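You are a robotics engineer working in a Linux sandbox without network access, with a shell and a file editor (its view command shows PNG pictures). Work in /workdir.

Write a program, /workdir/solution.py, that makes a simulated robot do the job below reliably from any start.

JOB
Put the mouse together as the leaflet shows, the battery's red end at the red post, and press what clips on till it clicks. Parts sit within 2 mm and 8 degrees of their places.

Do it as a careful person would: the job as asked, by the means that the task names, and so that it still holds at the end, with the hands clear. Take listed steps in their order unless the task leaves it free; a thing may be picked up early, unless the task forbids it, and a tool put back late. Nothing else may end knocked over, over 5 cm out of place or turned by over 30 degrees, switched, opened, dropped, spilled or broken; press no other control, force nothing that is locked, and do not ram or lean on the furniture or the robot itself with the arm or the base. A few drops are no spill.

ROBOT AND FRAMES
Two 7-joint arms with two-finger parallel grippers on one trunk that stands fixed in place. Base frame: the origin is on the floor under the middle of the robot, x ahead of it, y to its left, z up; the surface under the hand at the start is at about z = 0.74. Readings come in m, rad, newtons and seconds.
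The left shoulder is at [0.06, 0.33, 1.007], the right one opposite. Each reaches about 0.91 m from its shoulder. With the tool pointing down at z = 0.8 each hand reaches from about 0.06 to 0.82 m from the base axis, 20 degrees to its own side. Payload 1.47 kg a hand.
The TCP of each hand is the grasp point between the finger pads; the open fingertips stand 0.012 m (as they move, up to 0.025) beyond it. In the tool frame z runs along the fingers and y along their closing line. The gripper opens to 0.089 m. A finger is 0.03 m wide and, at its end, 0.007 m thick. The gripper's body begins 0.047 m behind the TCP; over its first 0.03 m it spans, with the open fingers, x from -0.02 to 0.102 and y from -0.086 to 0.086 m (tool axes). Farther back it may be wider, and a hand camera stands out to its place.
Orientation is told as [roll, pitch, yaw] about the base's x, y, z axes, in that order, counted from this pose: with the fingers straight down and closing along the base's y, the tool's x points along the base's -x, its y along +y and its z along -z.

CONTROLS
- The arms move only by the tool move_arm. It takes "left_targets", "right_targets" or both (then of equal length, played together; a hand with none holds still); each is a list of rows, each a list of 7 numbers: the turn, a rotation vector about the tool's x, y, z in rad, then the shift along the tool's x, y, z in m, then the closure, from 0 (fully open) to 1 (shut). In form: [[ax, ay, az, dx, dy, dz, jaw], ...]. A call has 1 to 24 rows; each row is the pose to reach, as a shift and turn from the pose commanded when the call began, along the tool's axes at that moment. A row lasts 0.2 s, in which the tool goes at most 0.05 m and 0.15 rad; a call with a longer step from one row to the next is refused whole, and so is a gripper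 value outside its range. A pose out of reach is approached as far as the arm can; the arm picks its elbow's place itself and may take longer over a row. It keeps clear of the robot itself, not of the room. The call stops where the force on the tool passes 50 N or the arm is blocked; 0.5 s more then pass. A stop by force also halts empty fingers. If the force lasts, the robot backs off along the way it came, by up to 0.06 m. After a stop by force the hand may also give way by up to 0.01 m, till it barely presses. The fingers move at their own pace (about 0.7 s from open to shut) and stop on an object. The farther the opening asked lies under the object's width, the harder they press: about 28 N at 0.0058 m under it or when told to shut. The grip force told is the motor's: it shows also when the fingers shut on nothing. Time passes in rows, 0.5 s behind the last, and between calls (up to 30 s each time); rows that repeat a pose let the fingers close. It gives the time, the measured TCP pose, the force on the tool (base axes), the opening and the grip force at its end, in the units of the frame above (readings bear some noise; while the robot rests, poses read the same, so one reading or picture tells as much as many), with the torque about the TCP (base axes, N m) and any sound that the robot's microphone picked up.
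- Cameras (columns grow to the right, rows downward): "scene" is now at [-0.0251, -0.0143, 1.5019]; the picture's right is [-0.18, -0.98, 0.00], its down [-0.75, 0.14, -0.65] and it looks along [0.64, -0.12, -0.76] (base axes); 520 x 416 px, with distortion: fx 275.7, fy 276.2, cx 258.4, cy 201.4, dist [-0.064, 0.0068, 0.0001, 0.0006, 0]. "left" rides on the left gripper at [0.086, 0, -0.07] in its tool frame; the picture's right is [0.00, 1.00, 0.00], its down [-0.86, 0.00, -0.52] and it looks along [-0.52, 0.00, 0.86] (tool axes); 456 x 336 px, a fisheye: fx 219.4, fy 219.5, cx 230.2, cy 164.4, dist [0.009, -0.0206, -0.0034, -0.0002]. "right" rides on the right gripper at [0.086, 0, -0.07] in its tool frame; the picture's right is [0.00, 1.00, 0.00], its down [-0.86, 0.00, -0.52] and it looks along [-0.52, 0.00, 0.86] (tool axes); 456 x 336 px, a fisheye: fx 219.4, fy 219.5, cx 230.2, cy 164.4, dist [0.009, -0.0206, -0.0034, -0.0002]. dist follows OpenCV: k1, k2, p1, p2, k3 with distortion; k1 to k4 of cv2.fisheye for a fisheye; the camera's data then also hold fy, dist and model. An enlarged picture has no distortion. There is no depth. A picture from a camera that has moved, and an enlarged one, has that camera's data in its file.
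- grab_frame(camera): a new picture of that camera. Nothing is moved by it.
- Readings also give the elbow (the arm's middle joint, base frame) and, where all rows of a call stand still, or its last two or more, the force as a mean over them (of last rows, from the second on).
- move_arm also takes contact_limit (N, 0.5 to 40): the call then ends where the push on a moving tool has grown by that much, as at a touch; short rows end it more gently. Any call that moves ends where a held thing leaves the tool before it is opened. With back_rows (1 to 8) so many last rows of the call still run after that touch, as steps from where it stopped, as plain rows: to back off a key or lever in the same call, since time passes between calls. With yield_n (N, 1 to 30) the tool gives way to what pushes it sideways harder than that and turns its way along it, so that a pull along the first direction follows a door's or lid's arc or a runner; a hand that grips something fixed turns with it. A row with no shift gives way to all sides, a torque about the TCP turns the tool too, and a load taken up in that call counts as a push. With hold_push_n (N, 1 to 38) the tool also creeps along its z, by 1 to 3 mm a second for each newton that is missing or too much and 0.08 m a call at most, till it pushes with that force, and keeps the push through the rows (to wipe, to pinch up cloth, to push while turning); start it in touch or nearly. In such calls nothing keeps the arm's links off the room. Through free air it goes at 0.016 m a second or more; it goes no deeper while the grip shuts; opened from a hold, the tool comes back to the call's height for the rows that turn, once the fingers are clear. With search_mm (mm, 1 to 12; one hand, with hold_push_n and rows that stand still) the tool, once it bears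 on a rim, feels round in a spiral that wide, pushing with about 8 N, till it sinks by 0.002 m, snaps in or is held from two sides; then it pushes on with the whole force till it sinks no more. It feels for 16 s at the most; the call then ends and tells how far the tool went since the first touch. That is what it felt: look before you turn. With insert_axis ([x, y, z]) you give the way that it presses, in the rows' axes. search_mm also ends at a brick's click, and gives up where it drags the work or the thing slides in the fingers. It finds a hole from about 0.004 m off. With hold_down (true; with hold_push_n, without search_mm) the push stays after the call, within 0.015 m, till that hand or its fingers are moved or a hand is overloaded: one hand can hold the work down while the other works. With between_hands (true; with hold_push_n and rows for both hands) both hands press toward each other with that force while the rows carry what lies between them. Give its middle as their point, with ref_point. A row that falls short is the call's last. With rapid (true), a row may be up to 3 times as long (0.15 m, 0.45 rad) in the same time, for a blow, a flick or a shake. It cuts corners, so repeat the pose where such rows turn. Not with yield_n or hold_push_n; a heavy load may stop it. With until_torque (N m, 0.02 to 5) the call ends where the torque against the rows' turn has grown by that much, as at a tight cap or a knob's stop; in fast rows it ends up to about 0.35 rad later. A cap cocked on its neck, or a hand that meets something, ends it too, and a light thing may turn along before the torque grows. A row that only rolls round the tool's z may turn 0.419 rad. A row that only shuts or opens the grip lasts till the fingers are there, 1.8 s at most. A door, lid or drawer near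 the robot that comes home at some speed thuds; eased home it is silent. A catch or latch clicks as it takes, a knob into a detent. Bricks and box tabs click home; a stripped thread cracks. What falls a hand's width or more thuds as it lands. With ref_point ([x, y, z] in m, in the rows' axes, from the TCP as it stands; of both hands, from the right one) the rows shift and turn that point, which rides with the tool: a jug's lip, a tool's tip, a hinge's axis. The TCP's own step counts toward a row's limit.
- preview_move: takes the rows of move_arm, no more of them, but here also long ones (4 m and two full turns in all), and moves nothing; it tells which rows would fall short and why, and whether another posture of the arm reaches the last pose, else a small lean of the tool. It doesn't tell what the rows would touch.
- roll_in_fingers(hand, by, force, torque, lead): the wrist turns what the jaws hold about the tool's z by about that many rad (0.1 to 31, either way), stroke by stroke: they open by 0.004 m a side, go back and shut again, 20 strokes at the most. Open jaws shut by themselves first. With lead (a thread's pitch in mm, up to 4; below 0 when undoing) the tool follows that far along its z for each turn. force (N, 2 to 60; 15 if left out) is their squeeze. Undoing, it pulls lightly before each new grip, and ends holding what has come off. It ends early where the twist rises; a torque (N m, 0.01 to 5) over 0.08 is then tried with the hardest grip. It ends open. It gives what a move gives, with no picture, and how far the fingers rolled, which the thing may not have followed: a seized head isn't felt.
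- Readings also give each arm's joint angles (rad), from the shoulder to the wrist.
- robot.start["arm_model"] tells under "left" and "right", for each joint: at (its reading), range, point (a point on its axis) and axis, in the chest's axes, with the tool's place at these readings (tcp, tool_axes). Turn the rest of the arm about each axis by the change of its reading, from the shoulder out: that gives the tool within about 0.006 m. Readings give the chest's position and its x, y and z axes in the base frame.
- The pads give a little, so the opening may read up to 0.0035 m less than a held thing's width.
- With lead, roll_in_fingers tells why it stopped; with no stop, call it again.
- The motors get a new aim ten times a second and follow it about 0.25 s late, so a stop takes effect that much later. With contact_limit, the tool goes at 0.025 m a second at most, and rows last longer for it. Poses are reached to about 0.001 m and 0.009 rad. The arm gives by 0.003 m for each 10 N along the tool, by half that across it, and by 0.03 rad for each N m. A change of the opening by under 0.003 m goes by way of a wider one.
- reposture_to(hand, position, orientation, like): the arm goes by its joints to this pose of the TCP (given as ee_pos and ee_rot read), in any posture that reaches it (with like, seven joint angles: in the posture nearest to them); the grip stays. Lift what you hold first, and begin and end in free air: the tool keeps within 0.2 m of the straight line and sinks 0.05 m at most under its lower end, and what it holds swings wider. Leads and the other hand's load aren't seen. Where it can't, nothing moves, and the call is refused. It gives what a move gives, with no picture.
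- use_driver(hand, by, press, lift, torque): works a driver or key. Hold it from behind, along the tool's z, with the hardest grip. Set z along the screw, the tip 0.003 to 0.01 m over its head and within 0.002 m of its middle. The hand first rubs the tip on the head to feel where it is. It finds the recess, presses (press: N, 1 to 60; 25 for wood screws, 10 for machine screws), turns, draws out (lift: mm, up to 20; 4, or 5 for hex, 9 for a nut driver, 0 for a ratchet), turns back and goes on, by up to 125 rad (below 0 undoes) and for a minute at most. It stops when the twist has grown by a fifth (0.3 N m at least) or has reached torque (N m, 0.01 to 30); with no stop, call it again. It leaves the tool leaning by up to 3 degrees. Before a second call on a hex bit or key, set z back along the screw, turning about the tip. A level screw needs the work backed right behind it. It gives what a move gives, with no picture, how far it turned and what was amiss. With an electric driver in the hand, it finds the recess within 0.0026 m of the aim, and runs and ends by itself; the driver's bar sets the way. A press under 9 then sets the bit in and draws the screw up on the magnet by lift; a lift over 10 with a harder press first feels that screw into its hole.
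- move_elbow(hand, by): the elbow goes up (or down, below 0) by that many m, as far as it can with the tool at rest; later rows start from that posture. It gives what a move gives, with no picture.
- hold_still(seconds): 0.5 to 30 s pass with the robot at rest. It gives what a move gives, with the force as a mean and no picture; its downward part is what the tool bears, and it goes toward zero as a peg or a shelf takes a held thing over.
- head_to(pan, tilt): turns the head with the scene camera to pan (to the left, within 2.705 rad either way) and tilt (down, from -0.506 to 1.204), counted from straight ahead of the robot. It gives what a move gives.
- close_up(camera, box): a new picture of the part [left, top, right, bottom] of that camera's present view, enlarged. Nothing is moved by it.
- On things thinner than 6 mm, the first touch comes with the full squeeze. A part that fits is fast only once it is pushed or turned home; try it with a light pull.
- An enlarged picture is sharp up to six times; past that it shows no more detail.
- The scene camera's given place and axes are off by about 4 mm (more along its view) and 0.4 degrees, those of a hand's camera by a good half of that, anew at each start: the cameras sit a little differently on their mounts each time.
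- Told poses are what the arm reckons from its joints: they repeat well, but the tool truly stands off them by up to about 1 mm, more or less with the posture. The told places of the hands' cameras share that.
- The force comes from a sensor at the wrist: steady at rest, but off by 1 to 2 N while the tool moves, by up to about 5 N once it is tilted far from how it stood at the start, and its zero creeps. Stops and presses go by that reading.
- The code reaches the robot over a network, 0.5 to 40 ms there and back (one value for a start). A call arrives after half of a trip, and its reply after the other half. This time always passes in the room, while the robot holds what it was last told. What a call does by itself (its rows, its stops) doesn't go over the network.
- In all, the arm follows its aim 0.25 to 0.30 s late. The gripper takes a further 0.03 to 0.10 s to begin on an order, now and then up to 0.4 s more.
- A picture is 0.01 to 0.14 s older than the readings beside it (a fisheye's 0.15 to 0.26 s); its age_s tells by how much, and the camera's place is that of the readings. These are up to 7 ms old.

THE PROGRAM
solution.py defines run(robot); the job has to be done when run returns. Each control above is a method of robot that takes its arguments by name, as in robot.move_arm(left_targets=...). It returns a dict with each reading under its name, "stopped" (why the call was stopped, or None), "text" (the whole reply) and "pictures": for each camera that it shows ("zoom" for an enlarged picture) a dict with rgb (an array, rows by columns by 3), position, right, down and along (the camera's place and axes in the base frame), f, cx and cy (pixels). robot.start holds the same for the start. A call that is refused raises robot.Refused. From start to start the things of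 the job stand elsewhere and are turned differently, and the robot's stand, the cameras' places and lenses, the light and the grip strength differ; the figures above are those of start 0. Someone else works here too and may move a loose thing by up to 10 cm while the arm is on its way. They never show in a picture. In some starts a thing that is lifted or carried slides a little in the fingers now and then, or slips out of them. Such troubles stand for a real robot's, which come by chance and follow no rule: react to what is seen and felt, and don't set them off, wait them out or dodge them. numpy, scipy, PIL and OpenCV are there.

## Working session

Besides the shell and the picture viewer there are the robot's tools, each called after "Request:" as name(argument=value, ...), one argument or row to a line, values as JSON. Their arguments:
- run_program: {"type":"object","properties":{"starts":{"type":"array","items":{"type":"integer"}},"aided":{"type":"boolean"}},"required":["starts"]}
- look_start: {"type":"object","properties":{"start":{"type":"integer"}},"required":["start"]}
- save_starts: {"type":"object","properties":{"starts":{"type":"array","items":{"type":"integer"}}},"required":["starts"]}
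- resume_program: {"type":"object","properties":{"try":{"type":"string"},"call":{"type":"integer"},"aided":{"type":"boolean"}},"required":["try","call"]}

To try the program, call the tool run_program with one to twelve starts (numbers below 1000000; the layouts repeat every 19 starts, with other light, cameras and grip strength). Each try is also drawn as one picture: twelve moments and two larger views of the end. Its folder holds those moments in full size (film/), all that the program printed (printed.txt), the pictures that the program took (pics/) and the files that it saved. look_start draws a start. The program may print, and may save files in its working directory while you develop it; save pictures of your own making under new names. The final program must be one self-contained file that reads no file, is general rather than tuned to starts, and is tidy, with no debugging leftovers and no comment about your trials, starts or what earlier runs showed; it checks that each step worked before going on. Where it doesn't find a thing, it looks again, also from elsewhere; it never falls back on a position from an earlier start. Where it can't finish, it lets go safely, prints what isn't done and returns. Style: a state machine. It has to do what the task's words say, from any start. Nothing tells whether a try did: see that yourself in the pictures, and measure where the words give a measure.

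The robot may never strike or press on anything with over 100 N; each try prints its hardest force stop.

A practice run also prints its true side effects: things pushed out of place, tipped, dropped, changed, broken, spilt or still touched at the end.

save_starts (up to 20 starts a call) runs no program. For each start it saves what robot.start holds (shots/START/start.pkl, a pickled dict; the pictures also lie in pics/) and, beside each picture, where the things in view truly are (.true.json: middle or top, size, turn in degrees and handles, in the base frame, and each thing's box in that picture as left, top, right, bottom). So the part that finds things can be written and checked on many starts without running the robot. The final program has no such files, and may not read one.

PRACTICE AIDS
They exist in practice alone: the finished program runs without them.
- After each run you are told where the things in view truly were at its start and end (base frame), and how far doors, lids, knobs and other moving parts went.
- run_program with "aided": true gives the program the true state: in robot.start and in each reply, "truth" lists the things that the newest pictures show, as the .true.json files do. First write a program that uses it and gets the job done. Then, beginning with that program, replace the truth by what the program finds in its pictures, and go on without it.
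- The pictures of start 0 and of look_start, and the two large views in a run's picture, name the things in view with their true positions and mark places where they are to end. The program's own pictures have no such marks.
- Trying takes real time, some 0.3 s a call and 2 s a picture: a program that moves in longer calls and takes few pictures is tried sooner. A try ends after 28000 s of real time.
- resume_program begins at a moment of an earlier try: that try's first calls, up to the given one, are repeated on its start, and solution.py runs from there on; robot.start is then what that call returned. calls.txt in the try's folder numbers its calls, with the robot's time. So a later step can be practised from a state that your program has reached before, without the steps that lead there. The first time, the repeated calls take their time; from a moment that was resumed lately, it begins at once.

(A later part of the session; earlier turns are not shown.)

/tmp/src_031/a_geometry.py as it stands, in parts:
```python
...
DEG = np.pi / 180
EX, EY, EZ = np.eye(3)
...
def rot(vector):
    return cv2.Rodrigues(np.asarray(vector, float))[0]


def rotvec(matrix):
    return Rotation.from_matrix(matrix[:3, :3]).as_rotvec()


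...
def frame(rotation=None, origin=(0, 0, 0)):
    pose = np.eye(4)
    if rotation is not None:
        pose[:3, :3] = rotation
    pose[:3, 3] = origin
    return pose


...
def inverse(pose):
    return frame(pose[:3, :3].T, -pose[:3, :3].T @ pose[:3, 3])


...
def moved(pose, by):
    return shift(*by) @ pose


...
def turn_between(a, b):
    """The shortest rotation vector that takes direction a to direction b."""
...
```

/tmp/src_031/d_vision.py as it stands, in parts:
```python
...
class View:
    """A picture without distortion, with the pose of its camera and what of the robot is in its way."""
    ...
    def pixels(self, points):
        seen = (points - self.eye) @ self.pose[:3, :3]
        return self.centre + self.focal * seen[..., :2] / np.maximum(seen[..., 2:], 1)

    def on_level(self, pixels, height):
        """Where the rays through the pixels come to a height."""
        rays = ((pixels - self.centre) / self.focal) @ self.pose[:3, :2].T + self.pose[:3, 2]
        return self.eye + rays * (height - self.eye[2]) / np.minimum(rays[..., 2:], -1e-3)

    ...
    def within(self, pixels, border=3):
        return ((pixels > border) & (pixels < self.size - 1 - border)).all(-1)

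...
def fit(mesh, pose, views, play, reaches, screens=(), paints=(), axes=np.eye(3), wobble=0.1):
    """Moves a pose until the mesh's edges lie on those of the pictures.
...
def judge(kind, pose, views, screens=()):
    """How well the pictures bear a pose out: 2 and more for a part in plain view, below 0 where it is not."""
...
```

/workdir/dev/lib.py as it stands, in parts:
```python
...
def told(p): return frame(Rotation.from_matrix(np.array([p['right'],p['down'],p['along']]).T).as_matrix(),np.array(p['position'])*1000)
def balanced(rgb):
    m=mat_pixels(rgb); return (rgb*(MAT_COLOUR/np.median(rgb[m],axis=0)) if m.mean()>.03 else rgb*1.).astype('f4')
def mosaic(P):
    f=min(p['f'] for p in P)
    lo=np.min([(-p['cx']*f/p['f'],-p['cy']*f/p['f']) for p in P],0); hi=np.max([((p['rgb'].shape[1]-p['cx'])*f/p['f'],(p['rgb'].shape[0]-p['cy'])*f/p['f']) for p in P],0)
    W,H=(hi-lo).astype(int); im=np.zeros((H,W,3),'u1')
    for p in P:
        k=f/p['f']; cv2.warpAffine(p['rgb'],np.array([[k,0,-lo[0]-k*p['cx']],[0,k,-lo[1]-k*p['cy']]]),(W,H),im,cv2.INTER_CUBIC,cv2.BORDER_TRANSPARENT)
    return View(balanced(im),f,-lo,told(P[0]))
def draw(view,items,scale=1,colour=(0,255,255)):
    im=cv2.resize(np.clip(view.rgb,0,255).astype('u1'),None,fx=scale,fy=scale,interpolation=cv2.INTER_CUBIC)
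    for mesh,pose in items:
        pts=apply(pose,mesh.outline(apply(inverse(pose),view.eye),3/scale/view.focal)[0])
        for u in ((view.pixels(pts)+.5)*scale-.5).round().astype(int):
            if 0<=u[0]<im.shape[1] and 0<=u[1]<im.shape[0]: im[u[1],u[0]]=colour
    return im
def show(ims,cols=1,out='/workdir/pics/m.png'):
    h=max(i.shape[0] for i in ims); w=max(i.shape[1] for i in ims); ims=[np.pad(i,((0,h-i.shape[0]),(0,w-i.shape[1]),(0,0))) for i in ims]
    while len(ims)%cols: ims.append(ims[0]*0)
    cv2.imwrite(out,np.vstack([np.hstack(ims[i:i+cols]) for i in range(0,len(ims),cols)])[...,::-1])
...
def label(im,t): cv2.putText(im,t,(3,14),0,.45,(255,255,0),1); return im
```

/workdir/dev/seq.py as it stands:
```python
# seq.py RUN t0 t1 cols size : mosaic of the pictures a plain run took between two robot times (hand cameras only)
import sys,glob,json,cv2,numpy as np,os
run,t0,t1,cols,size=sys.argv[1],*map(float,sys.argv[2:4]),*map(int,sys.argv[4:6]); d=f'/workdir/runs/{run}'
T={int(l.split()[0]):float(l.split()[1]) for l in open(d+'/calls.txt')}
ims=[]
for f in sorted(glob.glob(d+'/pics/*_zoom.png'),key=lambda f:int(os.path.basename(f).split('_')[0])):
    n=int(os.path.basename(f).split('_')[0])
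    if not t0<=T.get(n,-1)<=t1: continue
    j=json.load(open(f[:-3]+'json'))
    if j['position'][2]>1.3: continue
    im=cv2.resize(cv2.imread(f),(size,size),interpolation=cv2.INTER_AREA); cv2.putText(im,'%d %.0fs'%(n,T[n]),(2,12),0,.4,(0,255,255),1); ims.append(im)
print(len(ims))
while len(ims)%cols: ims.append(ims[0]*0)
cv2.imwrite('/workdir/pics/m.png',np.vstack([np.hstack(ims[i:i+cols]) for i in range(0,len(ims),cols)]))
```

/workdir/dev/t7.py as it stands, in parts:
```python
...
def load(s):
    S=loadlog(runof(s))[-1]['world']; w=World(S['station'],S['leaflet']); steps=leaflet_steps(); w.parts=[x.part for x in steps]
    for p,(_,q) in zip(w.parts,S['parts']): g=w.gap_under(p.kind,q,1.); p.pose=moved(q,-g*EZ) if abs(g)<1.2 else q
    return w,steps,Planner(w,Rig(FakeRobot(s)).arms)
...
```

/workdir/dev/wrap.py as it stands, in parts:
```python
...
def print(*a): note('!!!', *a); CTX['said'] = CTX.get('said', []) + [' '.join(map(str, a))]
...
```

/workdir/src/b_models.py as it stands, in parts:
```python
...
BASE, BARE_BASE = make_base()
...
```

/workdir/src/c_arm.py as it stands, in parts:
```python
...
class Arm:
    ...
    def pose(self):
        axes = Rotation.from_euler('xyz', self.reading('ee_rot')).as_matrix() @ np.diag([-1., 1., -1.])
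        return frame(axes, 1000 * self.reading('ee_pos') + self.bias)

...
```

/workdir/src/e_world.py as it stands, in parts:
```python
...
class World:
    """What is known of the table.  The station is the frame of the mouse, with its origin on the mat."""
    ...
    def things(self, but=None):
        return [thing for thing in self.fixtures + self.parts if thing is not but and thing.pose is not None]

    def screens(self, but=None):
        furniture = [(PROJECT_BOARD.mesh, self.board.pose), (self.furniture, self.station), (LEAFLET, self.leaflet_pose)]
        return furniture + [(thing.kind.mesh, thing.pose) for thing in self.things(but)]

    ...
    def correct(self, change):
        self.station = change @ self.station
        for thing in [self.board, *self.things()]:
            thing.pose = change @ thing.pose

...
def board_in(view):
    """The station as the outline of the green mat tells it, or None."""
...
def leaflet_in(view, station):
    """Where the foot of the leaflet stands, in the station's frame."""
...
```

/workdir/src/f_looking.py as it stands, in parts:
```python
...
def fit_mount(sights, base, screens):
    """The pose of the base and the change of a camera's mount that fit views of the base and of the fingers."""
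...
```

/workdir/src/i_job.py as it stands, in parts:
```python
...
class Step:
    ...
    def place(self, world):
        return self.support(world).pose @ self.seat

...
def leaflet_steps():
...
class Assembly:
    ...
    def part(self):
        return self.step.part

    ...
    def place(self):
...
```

```bash
cd /workdir && cat src/b_models.py; head -5 runs/042_start101/calls.txt; grep -n -i "left the tool\|stopped" runs/042_start101/calls.txt | grep -v "changed by" | head -20; tail -2 runs/042_start101/calls.txt; ls runs/042_start101 runs/042_start101/film
```

```text
# ---------------------------------------------------------------- the parts

# A paint is a range of log(red / green), log(blue / green) and log(brightness against the mat).
PAINTS = {
    'pink': ((0.50, 0.95), (0.03, 0.35), (-1.0, 0.8)),
    'red': ((0.80, 1.60), (-0.45, 0.00), (-0.8, 0.8)),
    'blue': ((-0.90, -0.25), (0.40, 1.00), (-0.9, 0.7)),
    'yellow': ((0.12, 0.35), (-1.90, -1.00), (-0.6, 0.8)),
    'brass': ((-0.08, 0.35), (-1.40, -0.50), (-0.8, 0.8)),
    'green': ((-0.90, -0.48), (-0.60, -0.32), (-0.7, 0.3)),
    'grey': ((-0.05, 0.04), (-0.01, 0.07), (-0.7, 0.3)),
    'white': ((-0.06, 0.05), (-0.18, 0.01), (-0.35, 0.8)),
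    'black': ((-0.12, 0.10), (-0.16, 0.12), (-3.0, -0.9)),
}
UPRIGHT = [(0, 0, -1)]
ON_EDGE = turn(EX, 90 * DEG)

# A way to set a part down: the side that is down when it is let go and when it has come to rest, and the cost.  So that
# a finger can reach below the part, it may be set at the rim of the mat, with one of its ledges outward, a margin inside.
Laying = collections.namedtuple('Laying', 'down rest cost ledges margin', defaults=(0., (), 1.5))
STANDING = Laying(-EZ, -EZ, ledges=(EX, EY))
# A way to hold a part: the line along which the fingers close, the points that each can bear on, and the cost.
Pinch = collections.namedtuple('Pinch', 'axis faces cost', defaults=(0.,))


def standing_up(*sides):
    """Layings for a part that stands up by itself when it is let go with one of these sides down."""
    return [STANDING] + [Laying(unit(side), -EZ, 1.5) for side in sides]


class Kind:
    """A sort of thing: its shape and paints, where fingers can pinch it and which sides it rests on.

    The squeeze is how far under its width the fingers are told to shut; a tapering part springs out of a hard grip.
    """

    def __init__(self, name, surfaces, loops=(), bulk=(), paints=(), pinches=(), downs=UPRIGHT, axis=EZ, folds=1,
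                 flip=None, marks=(), layings=(STANDING,), spacing=1., squeeze=6.5):
        self.name, self.surfaces, self.mesh, self.pinches = name, surfaces, Mesh(surfaces, loops), pinches
        self.paints, self.marks, self.layings, self.squeeze = paints, marks, layings, squeeze
        self.cloud = Mesh([*surfaces, *bulk]).cloud(spacing)
        self.sparse = self.cloud[np.unique(np.round(self.cloud * 5 / self.mesh.radius), axis=0, return_index=True)[1]]
        self.sparse = np.vstack([self.sparse, self.mesh.hull])
        self.walls = ConvexHull(self.sparse).equations
        self.downs, self.axis, self.round = unit(downs), axis, folds > 2
        self.symmetries = [turn(axis, 2 * np.pi * k / folds) for k in range(folds)]
        if flip is not None:
            self.symmetries += [pose @ turn(flip, np.pi) for pose in self.symmetries]

    def folds_about(self, down):
        """How often the thing looks the same in a full turn about the vertical while this side is down."""
        return sum(np.linalg.norm(same[:3, :3] @ down - down) < 0.01 for same in self.symmetries)

    def side_down(self, pose):
        """Of the sides that the thing can rest on, the one that is most nearly down in a pose."""
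        return min((same[:3, :3] @ down for same in self.symmetries for down in self.downs), key=lambda down: pose[2, :3] @ down)

    def nearest(self, pose, to):
        """The pose that looks the same as this one and is turned least from the other."""
        if self.round:
            pose = min((pose @ same for same in self.symmetries), key=lambda p: angle_of(inverse(to) @ p))
            return frame(rot(turn_between(to[:3, :3] @ self.axis, pose[:3, :3] @ self.axis)) @ to[:3, :3], pose[:3, 3])
        return min((pose @ same for same in self.symmetries), key=lambda p: angle_of(inverse(to) @ p))

    def levelled(self, pose):
        """The pose of a round part, rolled so that its first pinch is level."""
        axis = pose[:3, :3] @ self.axis
        if not self.round or abs(axis[2]) > 0.99:
            return pose
        across, level = pose[:3, :3] @ next(way.axis for way in self.pinches if way.axis @ self.axis == 0), np.cross(axis, EZ)
        return pose @ turn(self.axis, np.arctan2(np.cross(across, level) @ axis, across @ level))

    def apart(self, pose, other):
        """Distance between the middles and angle between the attitudes of two poses."""
        pose = self.nearest(pose, other)
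        middles = apply(pose, self.mesh.centre), apply(other, self.mesh.centre)
        return np.linalg.norm(middles[0] - middles[1]), angle_of(inverse(other) @ pose)

    def alike(self, pose, other):
        distance, angle = self.apart(pose, other)
        return distance < 0.3 * self.mesh.radius and angle < 20 * DEG

    def depth(self, points):
        """How deep points, given in the thing's frame, lie inside its hull."""
        return -(points @ self.walls[:, :3].T + self.walls[:, 3]).max(1)


def pinch(axis, x, y, z):
    """The two faces of a box across an axis, as points; a single number stands for plus and minus that."""
    spans = [span if np.ndim(span) else (-span, span) for span in (x, y, z)]
    lines = [np.linspace(low, high, 1 + int(min(np.ceil(high - low), 12))) for low, high in spans]
    return Pinch(axis, [np.array(list(itertools.product(*[[spans[k][end]] if axis[k] else lines[k] for k in range(3)])))
                        for end in (0, 1)])


def turned(profile, paints=0, x=0., y=0., count=24, pose=None):
    return loft([ring(circle(radius, x, y, count), z) for radius, z in profile], paints, pose=pose)


def rounded(half_x, half_y, corner, profile):
    return loft([ring(oblong(half_x - inset, half_y - inset, corner=corner - inset / 2), z) for inset, z in profile])


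def arc(a, b, power, start, end, count):
    angles = np.linspace(start, end, count)
    rays = np.c_[np.cos(angles), np.sin(angles)]
    return rays * [a, b] * (np.abs(rays) ** power).sum(1, keepdims=True) ** (-1 / power)


def pocket(shape):
    return loft([ring(shape(grown), z) for grown, z in ((1.3, 3.5), (1.3, 9), (1, 9), (0.73, 9), (0, 8.27), (0, 4))],
                [UNSEEN, UNSEEN, 0, 0, 0], caps=(UNSEEN, 0))


def fork(x, y, paint=0):
    prong = np.array([[5, 11.5], [5, 16.3], [3.16, 16.3], [1.83, 14.2], [1.83, 11.5]])
    return [block(x - 5, x + 5, y - 1.53, y + 1.53, 0, 11.5, paint)] + [
        prism(prong * [side, 1] + [x, 0], -y - 1.53, -y + 1.53, paint, ON_EDGE) for side in (1, -1)]


def make_base():
    """The base with the blocks that keep it in its place, and its mesh without them."""
    plate, sole = (arc(a, b, 2.78, 0, 2 * np.pi, 65)[:-1] for a, b in ((56.2, 25.2), (59.9, 29)))
    nose = np.array([[51, 17], [51, 19.3], [55, 17], [58, 12.8], [60, 4], [57, 4]])
    surfaces = [block(4.1, 6.6, -4, 4, 9, 15.9), block(-49.25, -47.2, -4, 4, 9, 14.35),
                prism(nose, -7.2, 7.2, UNSEEN, ON_EDGE), prism(sole, 0, 3.4, UNSEEN),
                pocket(lambda e: oblong(25.6 + e, 7.4 + e, -21.5)), pocket(lambda e: oblong(6.26 + e, 8.26 + e, 17)),
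                pocket(lambda e: oblong(6.26 + e, 2.5 + e, -29, 14))]
    blocks, loops = [], [ring(plate, 9)]
    for side in (1, -1):
        blocks += [block(-25, 25, side * 29.56, side * 37.4, 0, 3.35), block(side * 60.6, side * 68.43, -11, 11, 0, 3.35)]
        surfaces += [turned([(2.2, 9), (2.2, 17.95), (1.2, 19.1)], 0, 14.5, side * 15, 16),
                     pocket(lambda e: circle(6.26 + e, -5, side * 17))]
    bulk = [prism(plate, 4, 9), prism(sole, 0, 4), prism(nose, -7.2, 7.2, pose=ON_EDGE)]
    return Kind('base', surfaces + blocks, loops, bulk), Mesh(surfaces, loops)


def make_circuit_board():
    surfaces = [prism(np.array([[-21, -21], [7, -21], [21, -14], [21, 14], [7, 21], [-21, 21]]), 0, 1.55)]
    loops = [ring(oblong(4, 5.45, -12.1), 1.55)]
    for side in (1, -1):
        surfaces += fork(10, side * 5.3, 1) + [loft([
            ring(oblong(6.63 + grown, 3.12 + grown, 3.95, side * 13.03), z)
            for grown, z in ((1.55, 1.55), (1.55, 4.6), (0.82, 4.6), (0, 3.78), (0, 1.56))], 1)]
        loops.append(ring(circle(2.5, -14.6, side * 15, 24), 1.55))
    return Kind('circuit board', surfaces, loops, paints=['green'], downs=UPRIGHT + [(-0.5, 0, 1)],
                layings=standing_up((-1.3, 0, -1), (1.3, 0, -1)),
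                pinches=[pinch(EY, (5, 15), 6.83, (2, 13)), pinch(EY, (-21, 7), 21, (0, 1.55))])


def make_cover(colour, side):
    share = np.linspace(0, 1, 13)
    stations = 8.55 + 49.4 * np.sin(share * 0.45 * np.pi) / np.sin(0.45 * np.pi)
    sizes = CubicSpline(np.linspace(0, 1, 5), [(29, 31.8), (28.06, 27.2), (25.07, 21.53), (19.63, 15.78), (12.76, 9.4)])
    rings = []
    for x, size in zip(stations, sizes(share)):
        walls = [arc(a, b, 2.62, 0, np.arctan2((1 - (7.65 / a) ** 2.62) ** (1 / 2.62), 7.65 / a), 10)
                 for a, b in (size, size - 1.88)]
        rings.append(np.c_[np.full(20, x), np.vstack([walls[0], walls[1][::-1]])] * [1, side, 1])
    tube = turned([(2.35, 7.2), (2.35, 6.7), (3.62, 6.7), (3.62, 25)], 1, 14.5, side * 15, 16)
    rear, nose = rings[0][:10], rings[-1]
    aslant = [Pinch(rot(EZ * -side * yaw * DEG) @ EX, [rear[side * rear[:, 1] > least], nose[side * nose[:, 1] < most]])
              for yaw, least, most in ((4, 25, 13), (18, 27.5, 9.5), (21, 27.5, 9.5))]
    by_corners = Pinch(rot(EY * 29 * DEG) @ EX, [rear[side * rear[:, 1] < 12.5], nose[nose[:, 2] < 2.5]], 8.)
    by_feet = Pinch(unit((0, side * 21.35, -31.5)), [rear[:1], rear[-1:]])
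    by_tube = pinch(EX, (10.9, 18.1), (side * 15, side * 15), (6.7, 20))
    on_side, on_tube, on_back = unit(np.array([(-0.07, -0.986, -0.154), (-0.141, -0.428, -0.893), (0.23, 0.77, 0.6)]) * [1, side, 1])
    toppling = [Laying(np.array([0, side * np.cos(roll * DEG), np.sin(roll * DEG)]), rest, cost)
                for roll, rest, cost in ((150, on_side, 3), (143, on_side, 6), (-74, on_tube, 3), (-68, on_tube, 6))]
    return Kind(f'{colour} cover', [loft(rings, [[0] * 10 + [1] * 9 + [0]]), tube], paints=[colour, 'black'],
                pinches=[Pinch(EX, [rings[0], nose]), *aslant, by_corners, by_feet, by_tube], downs=[on_side, on_tube, on_back],
                layings=[Laying(on_side, on_side), Laying(on_tube, on_tube, 0., [-EX], -1.8), *toppling], squeeze=2.6)


def make_palm_shell():
    rings = []
    for x in 8.4 - 68.26 * np.sin(np.linspace(0, np.pi / 2, 14)):
        u = x / 60
        a = 29.08 * (1 - abs(u) ** 2.71) ** (1 / 2.71)
        b = (32.86 - 6.31 * u - 0.57 * u * u) * (1 - abs(u) ** 2.16) ** (1 / 2.16)
        walls = arc(a, b, 2.62, 0, np.pi, 21), arc(max(a - 1.9, 1), max(b - 1.9, 0.5), 2.62, np.pi, 0, 21)
        rings.append(np.c_[np.full(42, x), np.vstack(walls)])
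    return Kind('palm shell', [loft(rings, [[0] * 21 + [1] * 20 + [0]])], paints=['pink', 'black'],
                pinches=[pinch(EY, (-18, 8), 29, (0, 8))], downs=UPRIGHT + [(-0.1, 0, 1), EX],
                layings=standing_up((1, 0, -1), (-2.5, 0, -1)))


ALL_SIDES = UPRIGHT + [EX, EY, EZ]
BASE, BARE_BASE = make_base()
RECEIVER = Kind('receiver', [block(-6, 6, -2.1, 2.1, 0, 9.9, 1),
                             rounded(7, 3.05, 1.1, [(0.8, 9.9), (0, 10.7), (0, 16.2), (0.8, 17)])],
                paints=['blue'], downs=UPRIGHT + [(1, 0, -0.09), (0, 1, -0.09), EZ], folds=2,
                pinches=[pinch(EY, 6, 3.05, (10.7, 16.2)), pinch(EX, 7, 2, (10.7, 16.2)), pinch(EZ, 6, 2.1, (0, 17))])
BATTERY = Kind('battery', [turned([(6.95, -24.75), (6.95, 12.2), (6.95, 23.3), (2.5, 23.3), (2.5, 24.75)], [0, 1, 2, 2],
                                  pose=turn(EY, 90 * DEG))],
               paints=['black', 'red'], axis=EX, folds=12, pinches=[pinch(EY, (-24, 23), 6.95, 0), pinch(EX, 24.75, 1.5, 1.5)])
WEIGHT = Kind('weight', [turned([(5.3, -8.5), (6, -7.8), (6, 7.8), (5.3, 8.5)])], paints=['brass'],
              downs=UPRIGHT + [EY], folds=12, flip=EX, pinches=[pinch(EX, 6, 0, 7.8), pinch(EZ, 3.5, 3.5, 8.5)])
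LENS = Kind('lens', [block(-6, 6, -8, 8, 0, 4.1), block(-3.4, 3.4, -4.95, 4.95, 4.1, 13.4)], paints=['yellow'],
            downs=UPRIGHT + [(1, 0, 0.28), (0, 1, 0.33), EZ], folds=2, layings=standing_up((0.6, 0, -1), (0, 0.6, -1)),
            pinches=[pinch(EY, 3.4, 4.95, (4.1, 13.4)), pinch(EX, 3.4, 4.95, (4.1, 13.4)),
                     pinch(EY, 6, 8, (0, 4.1)), pinch(EX, 6, 8, (0, 4.1)), pinch(EZ, 3.4, 4.95, (0, 13.4))])
CIRCUIT_BOARD = make_circuit_board()
SWITCH = Kind('microswitch', [block(-6.35, 6.35, -2.85, 2.85, 0, 9), block(-1.3, 1.3, -0.7, 0.7, 9, 9.5)],
              paints=['red'], marks=[((0, 0, 9.3), (0, 0, 1), 'white')], downs=ALL_SIDES, folds=2,
              pinches=[pinch(axis, 6.35, 2.85, (0, 9)) for axis in (EX, EY, EZ)])
WHEEL = Kind('scroll wheel', [turned([(9.4, -3.3), (9.8, -2.9), (10, -2.35), (10, 2.35), (9.8, 2.9), (9.4, 3.3)], count=36, pose=ON_EDGE),
                              turned([(1.5, -6.9), (1.5, 6.9)], 1, count=12, pose=ON_EDGE)],
             [apply(ON_EDGE, ring(circle(7.9), z)) for z in (3.3, -3.3)],
             paints=['grey'], downs=UPRIGHT + [(0, 1, -0.45)], axis=EY, folds=12, flip=EZ,
             pinches=[Pinch(EY, [apply(ON_EDGE, ring(circle(9.3), z)) for z in (3.3, -3.3)]), pinch(EX, 10, 2.7, 0)])
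BUTTON = Kind('speed button', [rounded(6.55, 7.25, 2.1, [(0, 0), (0, 7.2), (0.4, 7.6), (0, 8), (0, 23.05), (1.05, 24.1)])],
              [ring(oblong(4.4, 5.9), 0)], paints=['white'], downs=ALL_SIDES, folds=2,
              pinches=[pinch(EY, 4.5, 7.25, (0, 23)), pinch(EX, 6.55, 5.2, (0, 23)), pinch(EZ, 5, 6, (0, 24.1))])
PINK_COVER, GREY_COVER, PALM_SHELL = make_cover('pink', 1), make_cover('grey', -1), make_palm_shell()

# The project board carries the base in its middle, with the nose along x, and a few stands.
MAT = (-300, 300, -175, 115)
MAT_HEIGHT, BASKET_HEIGHT, SHIRT_HEIGHT = 11., 49., 82.
BASKETS = [(-616, -319, -206, 36), (319, 616, -206, 36)]
TABLE_END = 660.
LEAFLET_WIDTH, LEAFLET_LENGTH, LEAFLET_SLOPE = 422., 302., 62 * DEG
PROJECT_BOARD = Kind('project board', [block(*MAT, -MAT_HEIGHT, 0)], spacing=100)
LEAFLET = Mesh([block(-LEAFLET_WIDTH / 2, LEAFLET_WIDTH / 2, 0, LEAFLET_LENGTH, -5, 0)])
LEAFLET_LEAN = shift(z=2.4 - MAT_HEIGHT) @ turn(EX, LEAFLET_SLOPE)
STAND_PIN = Kind('stand pin', [turned([(3.9, 0), (3.9, 6.6), (2.1, 6.6), (2.1, 11.9), (1.1, 13)], count=16)], folds=12)
RAIL = Kind('rail', [block(-2, 2, -17, 17, 0, 8)])
BAR = Kind('bar', [block(-14, 14, -1.3, 1.3, 0, 3)])
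STANDS = [(STAND_PIN, shift(194.6, 45)), (STAND_PIN, shift(194.6, -5)), (RAIL, shift(-142, -95)), (RAIL, shift(-118, -95)),
          (BAR, shift(-212, 74.7)), (BAR, shift(-212, 57.3)), (Kind('holder', [block(-14.8, 14.8, -9, 9, 0, 5)]), shift(-125, 70)),
          (Kind('wheel stand', fork(0, 5.3) + fork(0, -5.3)), shift(125, 65))]
ON_STANDS = {CIRCUIT_BOARD: shift(-130, -95, 8), WHEEL: shift(125, 65, 13)}
STATION = Mesh([block(*MAT, -MAT_HEIGHT, 0)] + [(apply(pose, points), triangles, paint) for kind, pose in [(BASE, shift())] + STANDS
                                               for points, triangles, paint in kind.surfaces])
1 3.4 s move_arm
2 4.3 s move_elbow
3 7.2 s move_arm
4 8.1 s move_elbow
5 11.1 s move_arm
1816 2861.9 s move_arm
1817 2863.0 s move_elbow
runs/042_start101:
calls.txt
film
film.png
pics
printed.txt
solution.py

runs/042_start101/film:
00_0s.png
01_82s.png
02_168s.png
03_272s.png
04_519s.png
05_784s.png
06_1069s.png
07_1369s.png
08_1869s.png
09_2183s.png
10_2548s.png
11_2863s.png
```

```bash
cd /workdir && python dev/seq.py 042_start101 900 2100 10 170
```

```text
99
```

View /workdir/pics/m.png

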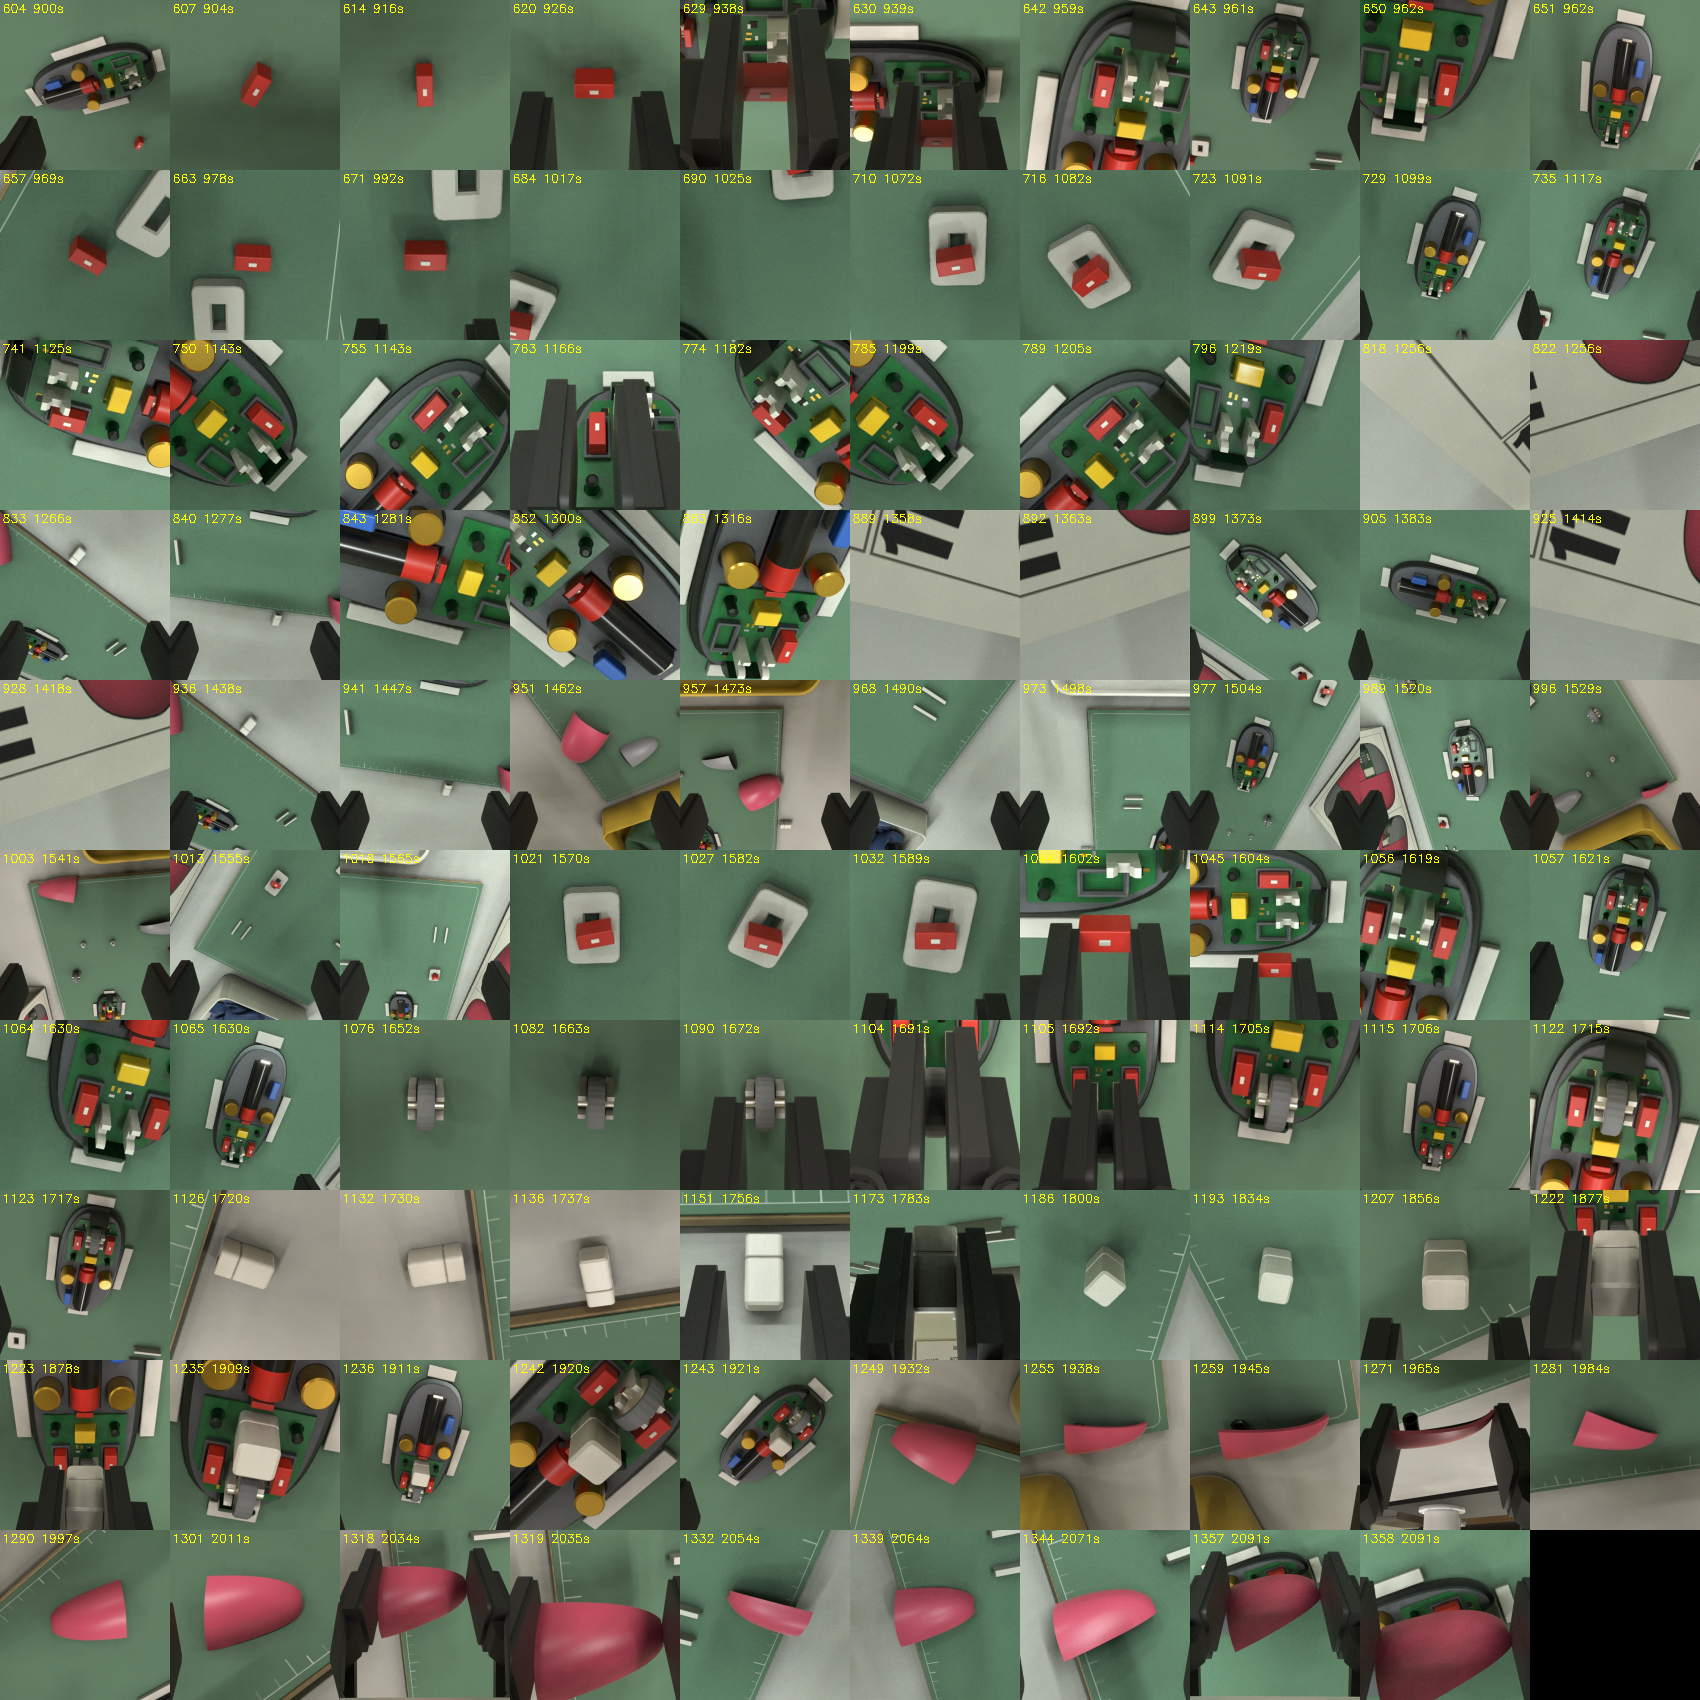

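```bash
cd /workdir && sed -n 1,255p src/c_arm.py | sed -n 60,255p; cat runs/042_start101/pics/710_zoom.json | head -40
```

```text
def finger_poses(tool, opening):
    return [tool @ turn(EZ, side) @ shift(0, opening / 2, tip_of(opening)) for side in (0, np.pi)]


def tool_axes(heading, lean=(0, 0, 0)):
    """Fingers down with the camera toward the heading, then leant by a rotation vector."""
    return rot(lean) @ rot(EZ * heading) @ FINGERS_DOWN


class Rig:
    """The robot's controls, its latest readings and how many clips it has heard to close and not to open again."""

    def __init__(self, robot):
        self.robot, self.readings, self.clicks = robot, dict(robot.start), 0
        self.arms = [Arm(self, 'left'), Arm(self, 'right')]

    def call(self, control, **arguments):
        try:
            reply = getattr(self.robot, control)(**arguments)
        except self.robot.Refused as refusal:
            raise Failure(f'{control} was refused: {refusal}')
        self.readings.update(reply)
        heard = str(reply.get('heard'))
        self.clicks += heard.count('snap') + heard.count('click') - heard.count('pop')
        return reply


class Arm:
    """One arm: its kinematics, its moves and its gripper."""

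    def __init__(self, rig, side):
        self.rig, self.side, self.sign = rig, side, 1 if side == 'left' else -1
        start = rig.readings
        model, chest = start['arm_model'][side], np.array(start['chest axes']).T
        chest = frame(chest, 1000 * np.array(start['chest position']))
        self.zero, self.limits = np.array(model['at']), np.array(model['range'])
        self.pivots = apply(chest, 1000 * np.array(model['point']))
        self.axes = unit(np.array(model['axis']) @ chest[:3, :3].T)
        tool = Rotation.from_matrix(np.array(model['tool_axes']).T).as_matrix()
        self.tool = chest @ frame(tool, 1000 * np.array(model['tcp']))
        self.shoulder = apply(chest, (60, 330 * self.sign, 0))
        self.lens = start['pictures'][side]
        self.mount, self.bias = MOUNT, np.zeros(3)
        self.aim, self.jaw = self.pose, self.opening

    def reading(self, name):
        return np.array(self.rig.readings[f'{self.side}_{name}'], float)

    @property
    def pose(self):
        axes = Rotation.from_euler('xyz', self.reading('ee_rot')).as_matrix() @ np.diag([-1., 1., -1.])
        return frame(axes, 1000 * self.reading('ee_pos') + self.bias)

    @property
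    def opening(self):
        return 1000 * float(self.reading('opening'))

    @property
    def force(self):
        return self.reading('ft_force')

    def forward(self, joints):
        """For rows of joint angles: the tool's axes and place, and a point on each joint's axis with its direction."""
        turned, place, pivots, axes = np.tile(np.eye(3), (len(joints), 1, 1)), np.zeros((len(joints), 3)), [], []
        for pivot, axis, angle in zip(self.pivots, self.axes, (joints - self.zero).T):
            pivots.append(turned @ pivot + place)
            axes.append(turned @ axis)
            turned = turned @ Rotation.from_rotvec(np.outer(angle, axis)).as_matrix()
            place = pivots[-1] - turned @ pivot
        return turned @ self.tool[:3, :3], turned @ self.tool[:3, 3] + place, np.stack(pivots, 1), np.stack(axes, 1)

    def attitude(self, pose):
        """The tool's lean, and its spin counted from where the camera faces away from the shoulder."""
        lean = turn_between(-EZ, pose[:3, 2])
        x = rot(-lean) @ pose[:3, 0]
        return lean, wrap(np.arctan2(x[1], x[0]) - self.bearing(pose[:3, 3] - WRIST_BEHIND * pose[:3, 2]))

    def bearing(self, point):
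        return np.arctan2(point[1] - self.shoulder[1], point[0] - self.shoulder[0])

    def posed(self, position, lean, spin):
        wrist = position + WRIST_BEHIND * rot(lean) @ EZ
        return frame(tool_axes(self.bearing(wrist) + spin, lean), position)

    def slack(self, pose):
        """How much farther the arm could stretch at this pose."""
        span = pose[:3, 3] - WRIST_BEHIND * pose[:3, 2] - self.shoulder
        along = span @ pose[:3, 2]
        return STRETCH - np.hypot(along, np.sqrt(max(span @ span - along ** 2, 0)) - WRIST_OFFSET)

    def solve(self, poses):
        """Joint angles of the natural, elbow-up posture at each pose, and whether the arm can take it beside the parked one."""
        poses = np.reshape(poses, (-1, 4, 4))
        joints = np.array([[-self.sign * self.bearing(pose[:3, 3] - WRIST_BEHIND * pose[:3, 2]), 0.4, 0, 1.6, 0, 1.2,
                            self.sign * self.attitude(pose)[1]] for pose in poses]).reshape(-1, 7)
        busy, solved = np.array([self.slack(pose) > 2 for pose in poses], bool), np.zeros(len(poses), bool)
        for _ in range(40):
            if not busy.any():
                break
            turned, place, pivots, axes = self.forward(joints[busy])
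            twist = Rotation.from_matrix(poses[busy, :3, :3] @ turned.transpose(0, 2, 1)).as_rotvec()
            miss = np.c_[poses[busy, :3, 3] - place, 250 * twist]
            columns = np.concatenate([np.cross(axes, place[:, None] - pivots), 250 * axes], 2)
            change = (columns @ np.linalg.solve(columns.transpose(0, 2, 1) @ columns + 60 * np.eye(6), miss[..., None]))[..., 0]
            joints[busy] += change * 0.4 / np.maximum(np.abs(change).max(1, keepdims=True), 0.4)
            solved[busy] = np.linalg.norm(miss, axis=1) < 1
            busy &= ~solved
        low, high = np.maximum(self.limits[:, 0] + 0.2, EASY_JOINTS[0]), np.minimum(self.limits[:, 1] - 0.2, EASY_JOINTS[1])
        parked = np.multiply(PARKING, (1, -self.sign, 1))
        apart = [np.linalg.norm((poses[:, :3, 3] - back * poses[:, :3, 2] - parked)[:, :2], axis=1) for back in (0, WRIST_BEHIND)]
        return joints, solved & ((joints > low) & (joints < high)).all(1) & (np.min(apart, 0) > 230)

    def within_reach(self, pose, slack=10):
        """The pose, drawn toward the shoulder as far as is needed to reach it."""
        while self.slack(pose) < slack:
            pose = moved(pose, 3 * unit((self.shoulder - pose[:3, 3]) * [1, 1, 0]))
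        return pose

    def boxes(self, pose, opening):
        """The boxes that hold the hand and the last joint but one, in the tool's frame."""
        toward = WRIST_OFFSET * unit(apply(inverse(pose), self.shoulder + 250 * EZ)[:2])
        joint = np.array([*toward, -WRIST_BEHIND])
        return np.concatenate([finger_boxes(opening, opening), hand_boxes(opening), [[joint - 48, joint + 48]]])

    def run(self, poses, stride=40., rest=0, **options):
        """Go through the poses in straight rows; the reason if the arm was stopped, else None."""
        rows, previous = [], self.aim
        for pose in poses:
            count = max(np.linalg.norm(pose[:3, 3] - previous[:3, 3]) / stride,
                        angle_of(inverse(previous) @ pose) / (0.13 * min(stride / 20, 1)), 1)
            rows += [blend(previous, pose, share) for share in np.linspace(0, 1, int(np.ceil(count)) + 1)[1:]]
            previous = pose
        rows += [previous] * rest
        closure = float(np.clip(1 - self.jaw / FULL_OPENING, 0, 1))
        for first in range(0, len(rows), 24):
            batch = rows[first:first + 24]
            steps = [inverse(self.aim) @ pose for pose in batch]
            targets = [[*map(float, rotvec(step)), *map(float, step[:3, 3] / 1000), closure] for step in steps]
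            reply = self.rig.call('move_arm', **{f'{self.side}_targets': targets}, **options)
            self.aim = frame(rot(rotvec(batch[-1])), batch[-1][:3, 3])
            short = np.linalg.norm(self.aim[:3, 3] - self.pose[:3, 3]) > 6 + 0.4 * np.linalg.norm(self.force)
            if reply['stopped'] or short:
                self.aim = self.pose
                return reply['stopped'] or 'the arm fell short'
        if rest and not options:
            self.aim = blend(self.aim, self.pose, 0.5)  # what is commanded is not told, so it is gauged from the readings
        return None

    def go(self, *poses, **options):
        reason = self.run(poses, **options)
        if reason:
            raise Failure(f'{self.side} arm: {reason}')

    def way(self, start, goal, spin=None):
        """Poses from start to goal that turn the wrist the way round which its last joint allows."""
        (lean0, spin0), (lean1, spin1) = self.attitude(start), self.attitude(goal)
        spin0 = spin0 if spin is None else spin + wrap(spin0 - spin)
        count = 1 + int(max(np.linalg.norm(goal[:3, 3] - start[:3, 3]) / 36,
                            (abs(spin1 - spin0) + np.linalg.norm(lean1 - lean0)) / 0.11))
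        return [self.posed(start[:3, 3] + k * (goal[:3, 3] - start[:3, 3]), lean0 + k * (lean1 - lean0),
                           spin0 + k * (spin1 - spin0)) for k in np.arange(1, count + 1) / count]

    @property
    def spin(self):
        return self.sign * self.reading('joint angles')[6]

    def raise_elbow(self):
        """The arm leaves its elbow wherever it has drifted; it belongs up, where it is clear of the room."""
        natural = self.forward(self.solve(self.aim)[0])[2][0, 3]
        for _ in range(4):
            off = np.linalg.norm(1000 * self.reading('elbow') - natural)
            if off > 30:
                self.rig.call('move_elbow', hand=self.side, by=0.3)
            if np.linalg.norm(1000 * self.reading('elbow') - natural) > off - 8:
                return

    def glide(self, poses, rest=0):
        """Follows a long way through free air, with the elbow kept up."""
        self.raise_elbow()
        for stretch in np.array_split(poses, 1 + len(poses) // 8):
            self.go(*stretch)
            self.raise_elbow()
        if rest:
            self.go(self.aim, rest=rest - 1)

    def set_jaw(self, opening, rest=1):
        self.jaw = min(opening, FULL_OPENING)
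        self.go(self.aim, rest=rest)

    def settle(self, pose, axes=np.eye(3), within=0.3):
        """Goes to a pose; the joints move in steps, so the aim is varied until the reading is near along the axes."""
        for k, dither in enumerate(all_round(6)):
            if np.linalg.norm(axes @ (self.pose[:3, 3] - pose[:3, 3])) < within + 0.08 * k:
                return
            self.go(moved(pose, 0.3 * dither * (k > 0)), stride=15, rest=2)
{"position": [0.7366, 0.0401, 0.9059], "right": [-0.9998, 0.0205, 0.001], "down": [0.0181, 0.8588, 0.5121], "along": [0.0096, 0.512, -0.8589], "f": 1276.5, "cx": 229.4, "cy": 241.3, "age_s": 0.243}
```

```bash
cd /workdir && cat > dev/plain.py <<'E'
# helpers: rebuild world and calibrated views from the pictures of a plain (unwrapped) run
exec(open('/workdir/dev/lib.py').read())
import json,os
class Plain:
    def __init__(s,run):
        s.d=f'/workdir/runs/{run}/pics'; s.P={}
        for f in glob.glob(s.d+'/*_zoom.json'): s.P[int(os.path.basename(f).split('_')[0])]=json.load(open(f))
        N=sorted(s.P); scene=[n for n in N if s.P[n]['position'][2]>1.3]; hand=[n for n in N if s.P[n]['position'][2]<1.3]
        first=[n for n in scene if n<hand[0]][1:]
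        v=mosaic([s.pic(n) for n in first]); st=board_in(v); s.world=World(st,leaflet_in(v,st)); s.changes=[]; s.scene=scene; s.hand=hand
        for k in (0,6):
            views=[s.view(n,None) for n in hand[k:k+4]]
            base,ch=fit_mount([(v,BASE.mesh,None) for v in views],s.world.base.pose,s.world.screens(s.world.base))
            if not k: level=frame(rot(turn_between(base[:3,2],EZ))@base[:3,:3],base[:3,3]); s.fix=level@inverse(st); s.world.correct(s.fix)
            s.changes.append((ch,s.world.base.pose[:3,3]-base[:3,3]))
    def pic(s,n):
        f=glob.glob(f'{s.d}/*{n}_zoom.png'); f=[x for x in f if int(os.path.basename(x).split('_')[0])==n][0]
        return dict(s.P[n],rgb=cv2.imread(f)[...,::-1].copy())
    def view(s,n,arm=0):
        p=s.pic(n); pose=told(p)
        if arm is not None: pose=moved(pose@s.changes[arm][0],s.changes[arm][1])
        return View(balanced(p['rgb']),p['f'],(p['cx'],p['cy']),pose)
    def overview(s,after):
        ns=[n for n in s.scene if n>=after]; ns=[n for i,n in enumerate(ns) if n-ns[0]==i]
        v=mosaic([s.pic(n) for n in ns]); v.pose=s.fix@v.pose; return v
    def seated(s,count):
        steps=leaflet_steps(); s.world.parts=[x.part for x in steps]
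        for x in steps[:count]: x.part.pose=x.place(s.world); x.part.seated=True
        return steps
E
cat > dev/t20.py <<'E'
exec(open('/workdir/dev/plain.py').read())
for run,ns in (('042_start101',(710,716,723,741,750,755)),('042_start110',(735,741,747,756))):
    p=Plain(run); steps=p.seated(7); w=p.world
    print(run,[n for n in p.hand if 690<n<900], [n for n in p.scene if n>600])
    ims=[]
    for n in ns:
        if n in p.P:
            for arm in (0,1):
                v=p.view(n,arm); ims.append(label(cv2.resize(draw(v,[(t.kind.mesh,t.pose) for t in w.things() if np.linalg.norm(t.middle-v.on_level(v.size/2,751))<70]),(260,260)),f'{n} {arm}'))
    show(ims,6,f'/workdir/pics/m{run[-3:]}.png')
E
python dev/t20.py
```

```text
042_start101 [710, 716, 723, 729, 735, 741, 750, 755, 763, 774, 785, 789, 796, 818, 822, 833, 840, 843, 852, 863, 889, 892, 899] [699, 700, 701, 702, 703, 704, 705, 706, 807, 808, 809, 810, 811, 812, 813, 814, 877, 878, 879, 880, 881, 882, 883, 884, 912, 913, 914, 915, 916, 917, 918, 919]
042_start110 [702, 711, 735, 745, 756, 772, 778, 781, 787, 795, 821, 826, 829, 834, 841, 846, 850, 859, 868, 894] [720, 721, 722, 723, 724, 725, 726, 727, 728, 729, 730, 731, 805, 806, 807, 808, 809, 810, 811, 812, 813, 814, 815, 816, 879, 880, 881, 882, 883, 884, 885, 886, 887, 888, 889, 890, 909, 910, 911, 912, 913, 914, 915, 916, 917, 918, 919, 920, 1019, 1020, 1021, 1022, 1023, 1024, 1025, 1026, 1027, 1028, 1029, 1030, 1065, 1066, 1067, 1068, 1069, 1070, 1071, 1072, 1073, 1074, 1075, 1076]
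```

View /workdir/pics/m101.png

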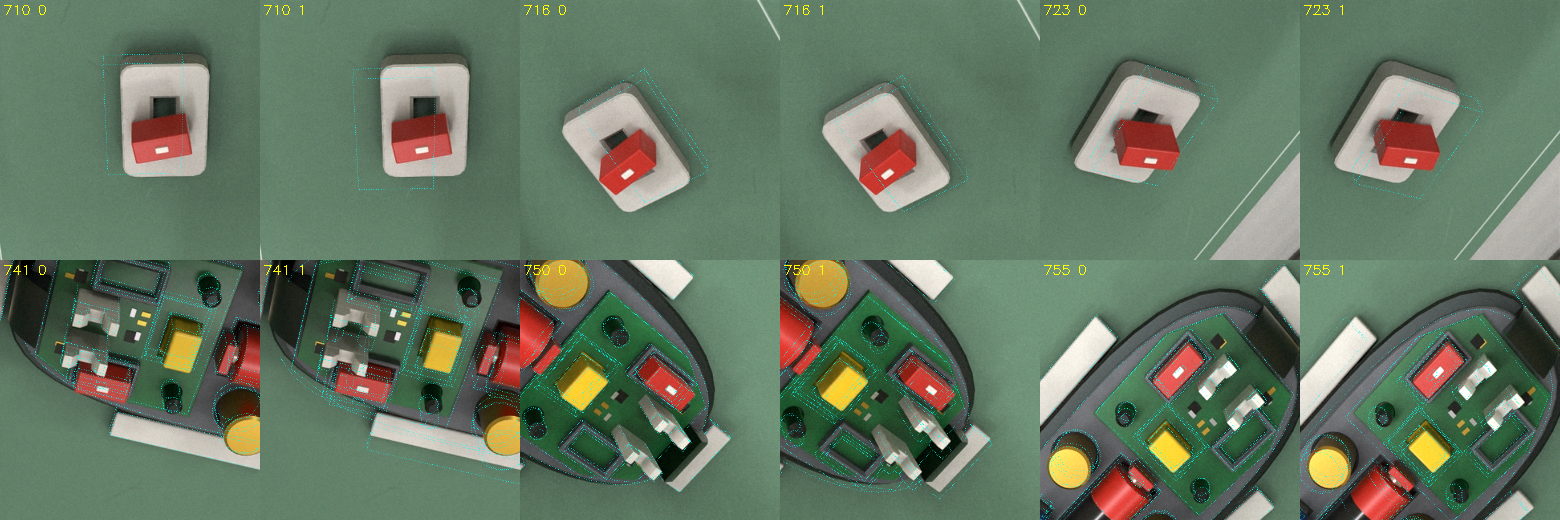

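```bash
cd /workdir && cat > dev/t21.py <<'E'
exec(open('/workdir/dev/plain.py').read())
for run in sys.argv[1:]:
    p=Plain(run); w=p.world; v=p.overview(p.scene[1]); out=[]
    for t in w.fixtures[1:]:
        ns=[n for n in p.hand if p.P[n]['f']>700 and (lambda v:v.within(v.pixels(t.middle),70))(View(np.zeros((456,456,3),'f4'),p.P[n]['f'],(p.P[n]['cx'],p.P[n]['cy']),told(p.P[n])))]
        if len(ns)<2: continue
        best=None
        for arm in (0,1):
            views=[p.view(n,arm) for n in ns[:4]]
            q=fit(t.kind.mesh,t.pose,views,(5,5,.3,1e-3,1e-3,.03),(30,24,16,10,6,4,3)); s=judge(t.kind,q,views).score
            if best is None or s>best[0]: best=s,arm,q
        s,arm,q=best; print(run,t.kind.name,len(ns),'arm',arm,'score %.1f'%s,(inverse(w.station)@q)[:3,3],(inverse(w.station)@t.pose)[:3,3],'yaw %.1f'%(rotvec(inverse(t.pose)@q)[2]/DEG))
E
for s in 101 110 104 107; do python dev/t21.py 042_start$s & done; wait; nproc
```

```text
042_start107 rail 3 arm 0 score -2.4 [-142.4   -94.61    0.1 ] [-142.  -95.   -0.] yaw 0.1
042_start107 rail 3 arm 0 score -2.8 [-117.71  -94.31    0.53] [-118.  -95.    0.] yaw -0.2
042_start107 holder 5 arm 0 score -1.2 [-125.13   66.76    0.39] [-125.   70.   -0.] yaw -0.1
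042_start107 wheel stand 4 arm 1 score 1.1 [125.17  64.69  -0.22] [125.  65.   0.] yaw -0.1
042_start110 stand pin 3 arm 0 score 1.6 [195.01  46.79  -0.07] [194.6  45.    0. ] yaw -0.0
042_start110 rail 11 arm 1 score -0.8 [-141.23  -96.02   -0.37] [-142.  -95.    0.] yaw -0.1
042_start110 rail 13 arm 1 score -1.9 [-116.94  -95.89   -0.09] [-118.  -95.   -0.] yaw 0.1
042_start110 wheel stand 4 arm 0 score 0.7 [124.61  65.86   0.31] [125.  65.   0.] yaw -0.2
042_start104 rail 3 arm 0 score -2.4 [-141.61  -95.34   -0.15] [-142.  -95.    0.] yaw 0.1
042_start104 rail 3 arm 1 score -2.4 [-116.85  -95.26    0.2 ] [-118.  -95.    0.] yaw 0.6
042_start104 wheel stand 6 arm 0 score 0.8 [124.76  65.43  -0.05] [125.  65.   0.] yaw -0.1
042_start101 rail 6 arm 0 score -2.2 [-142.05  -94.96    0.13] [-142.  -95.    0.] yaw -0.1
042_start101 rail 6 arm 1 score -1.8 [-118.47  -95.8    -0.24] [-118.  -95.    0.] yaw 0.5
042_start101 holder 7 arm 0 score -0.3 [-125.06   66.19    0.63] [-125.   70.    0.] yaw -0.0
042_start101 wheel stand 4 arm 1 score 0.2 [125.15  65.16   0.07] [125.  65.  -0.] yaw -0.0
2
```

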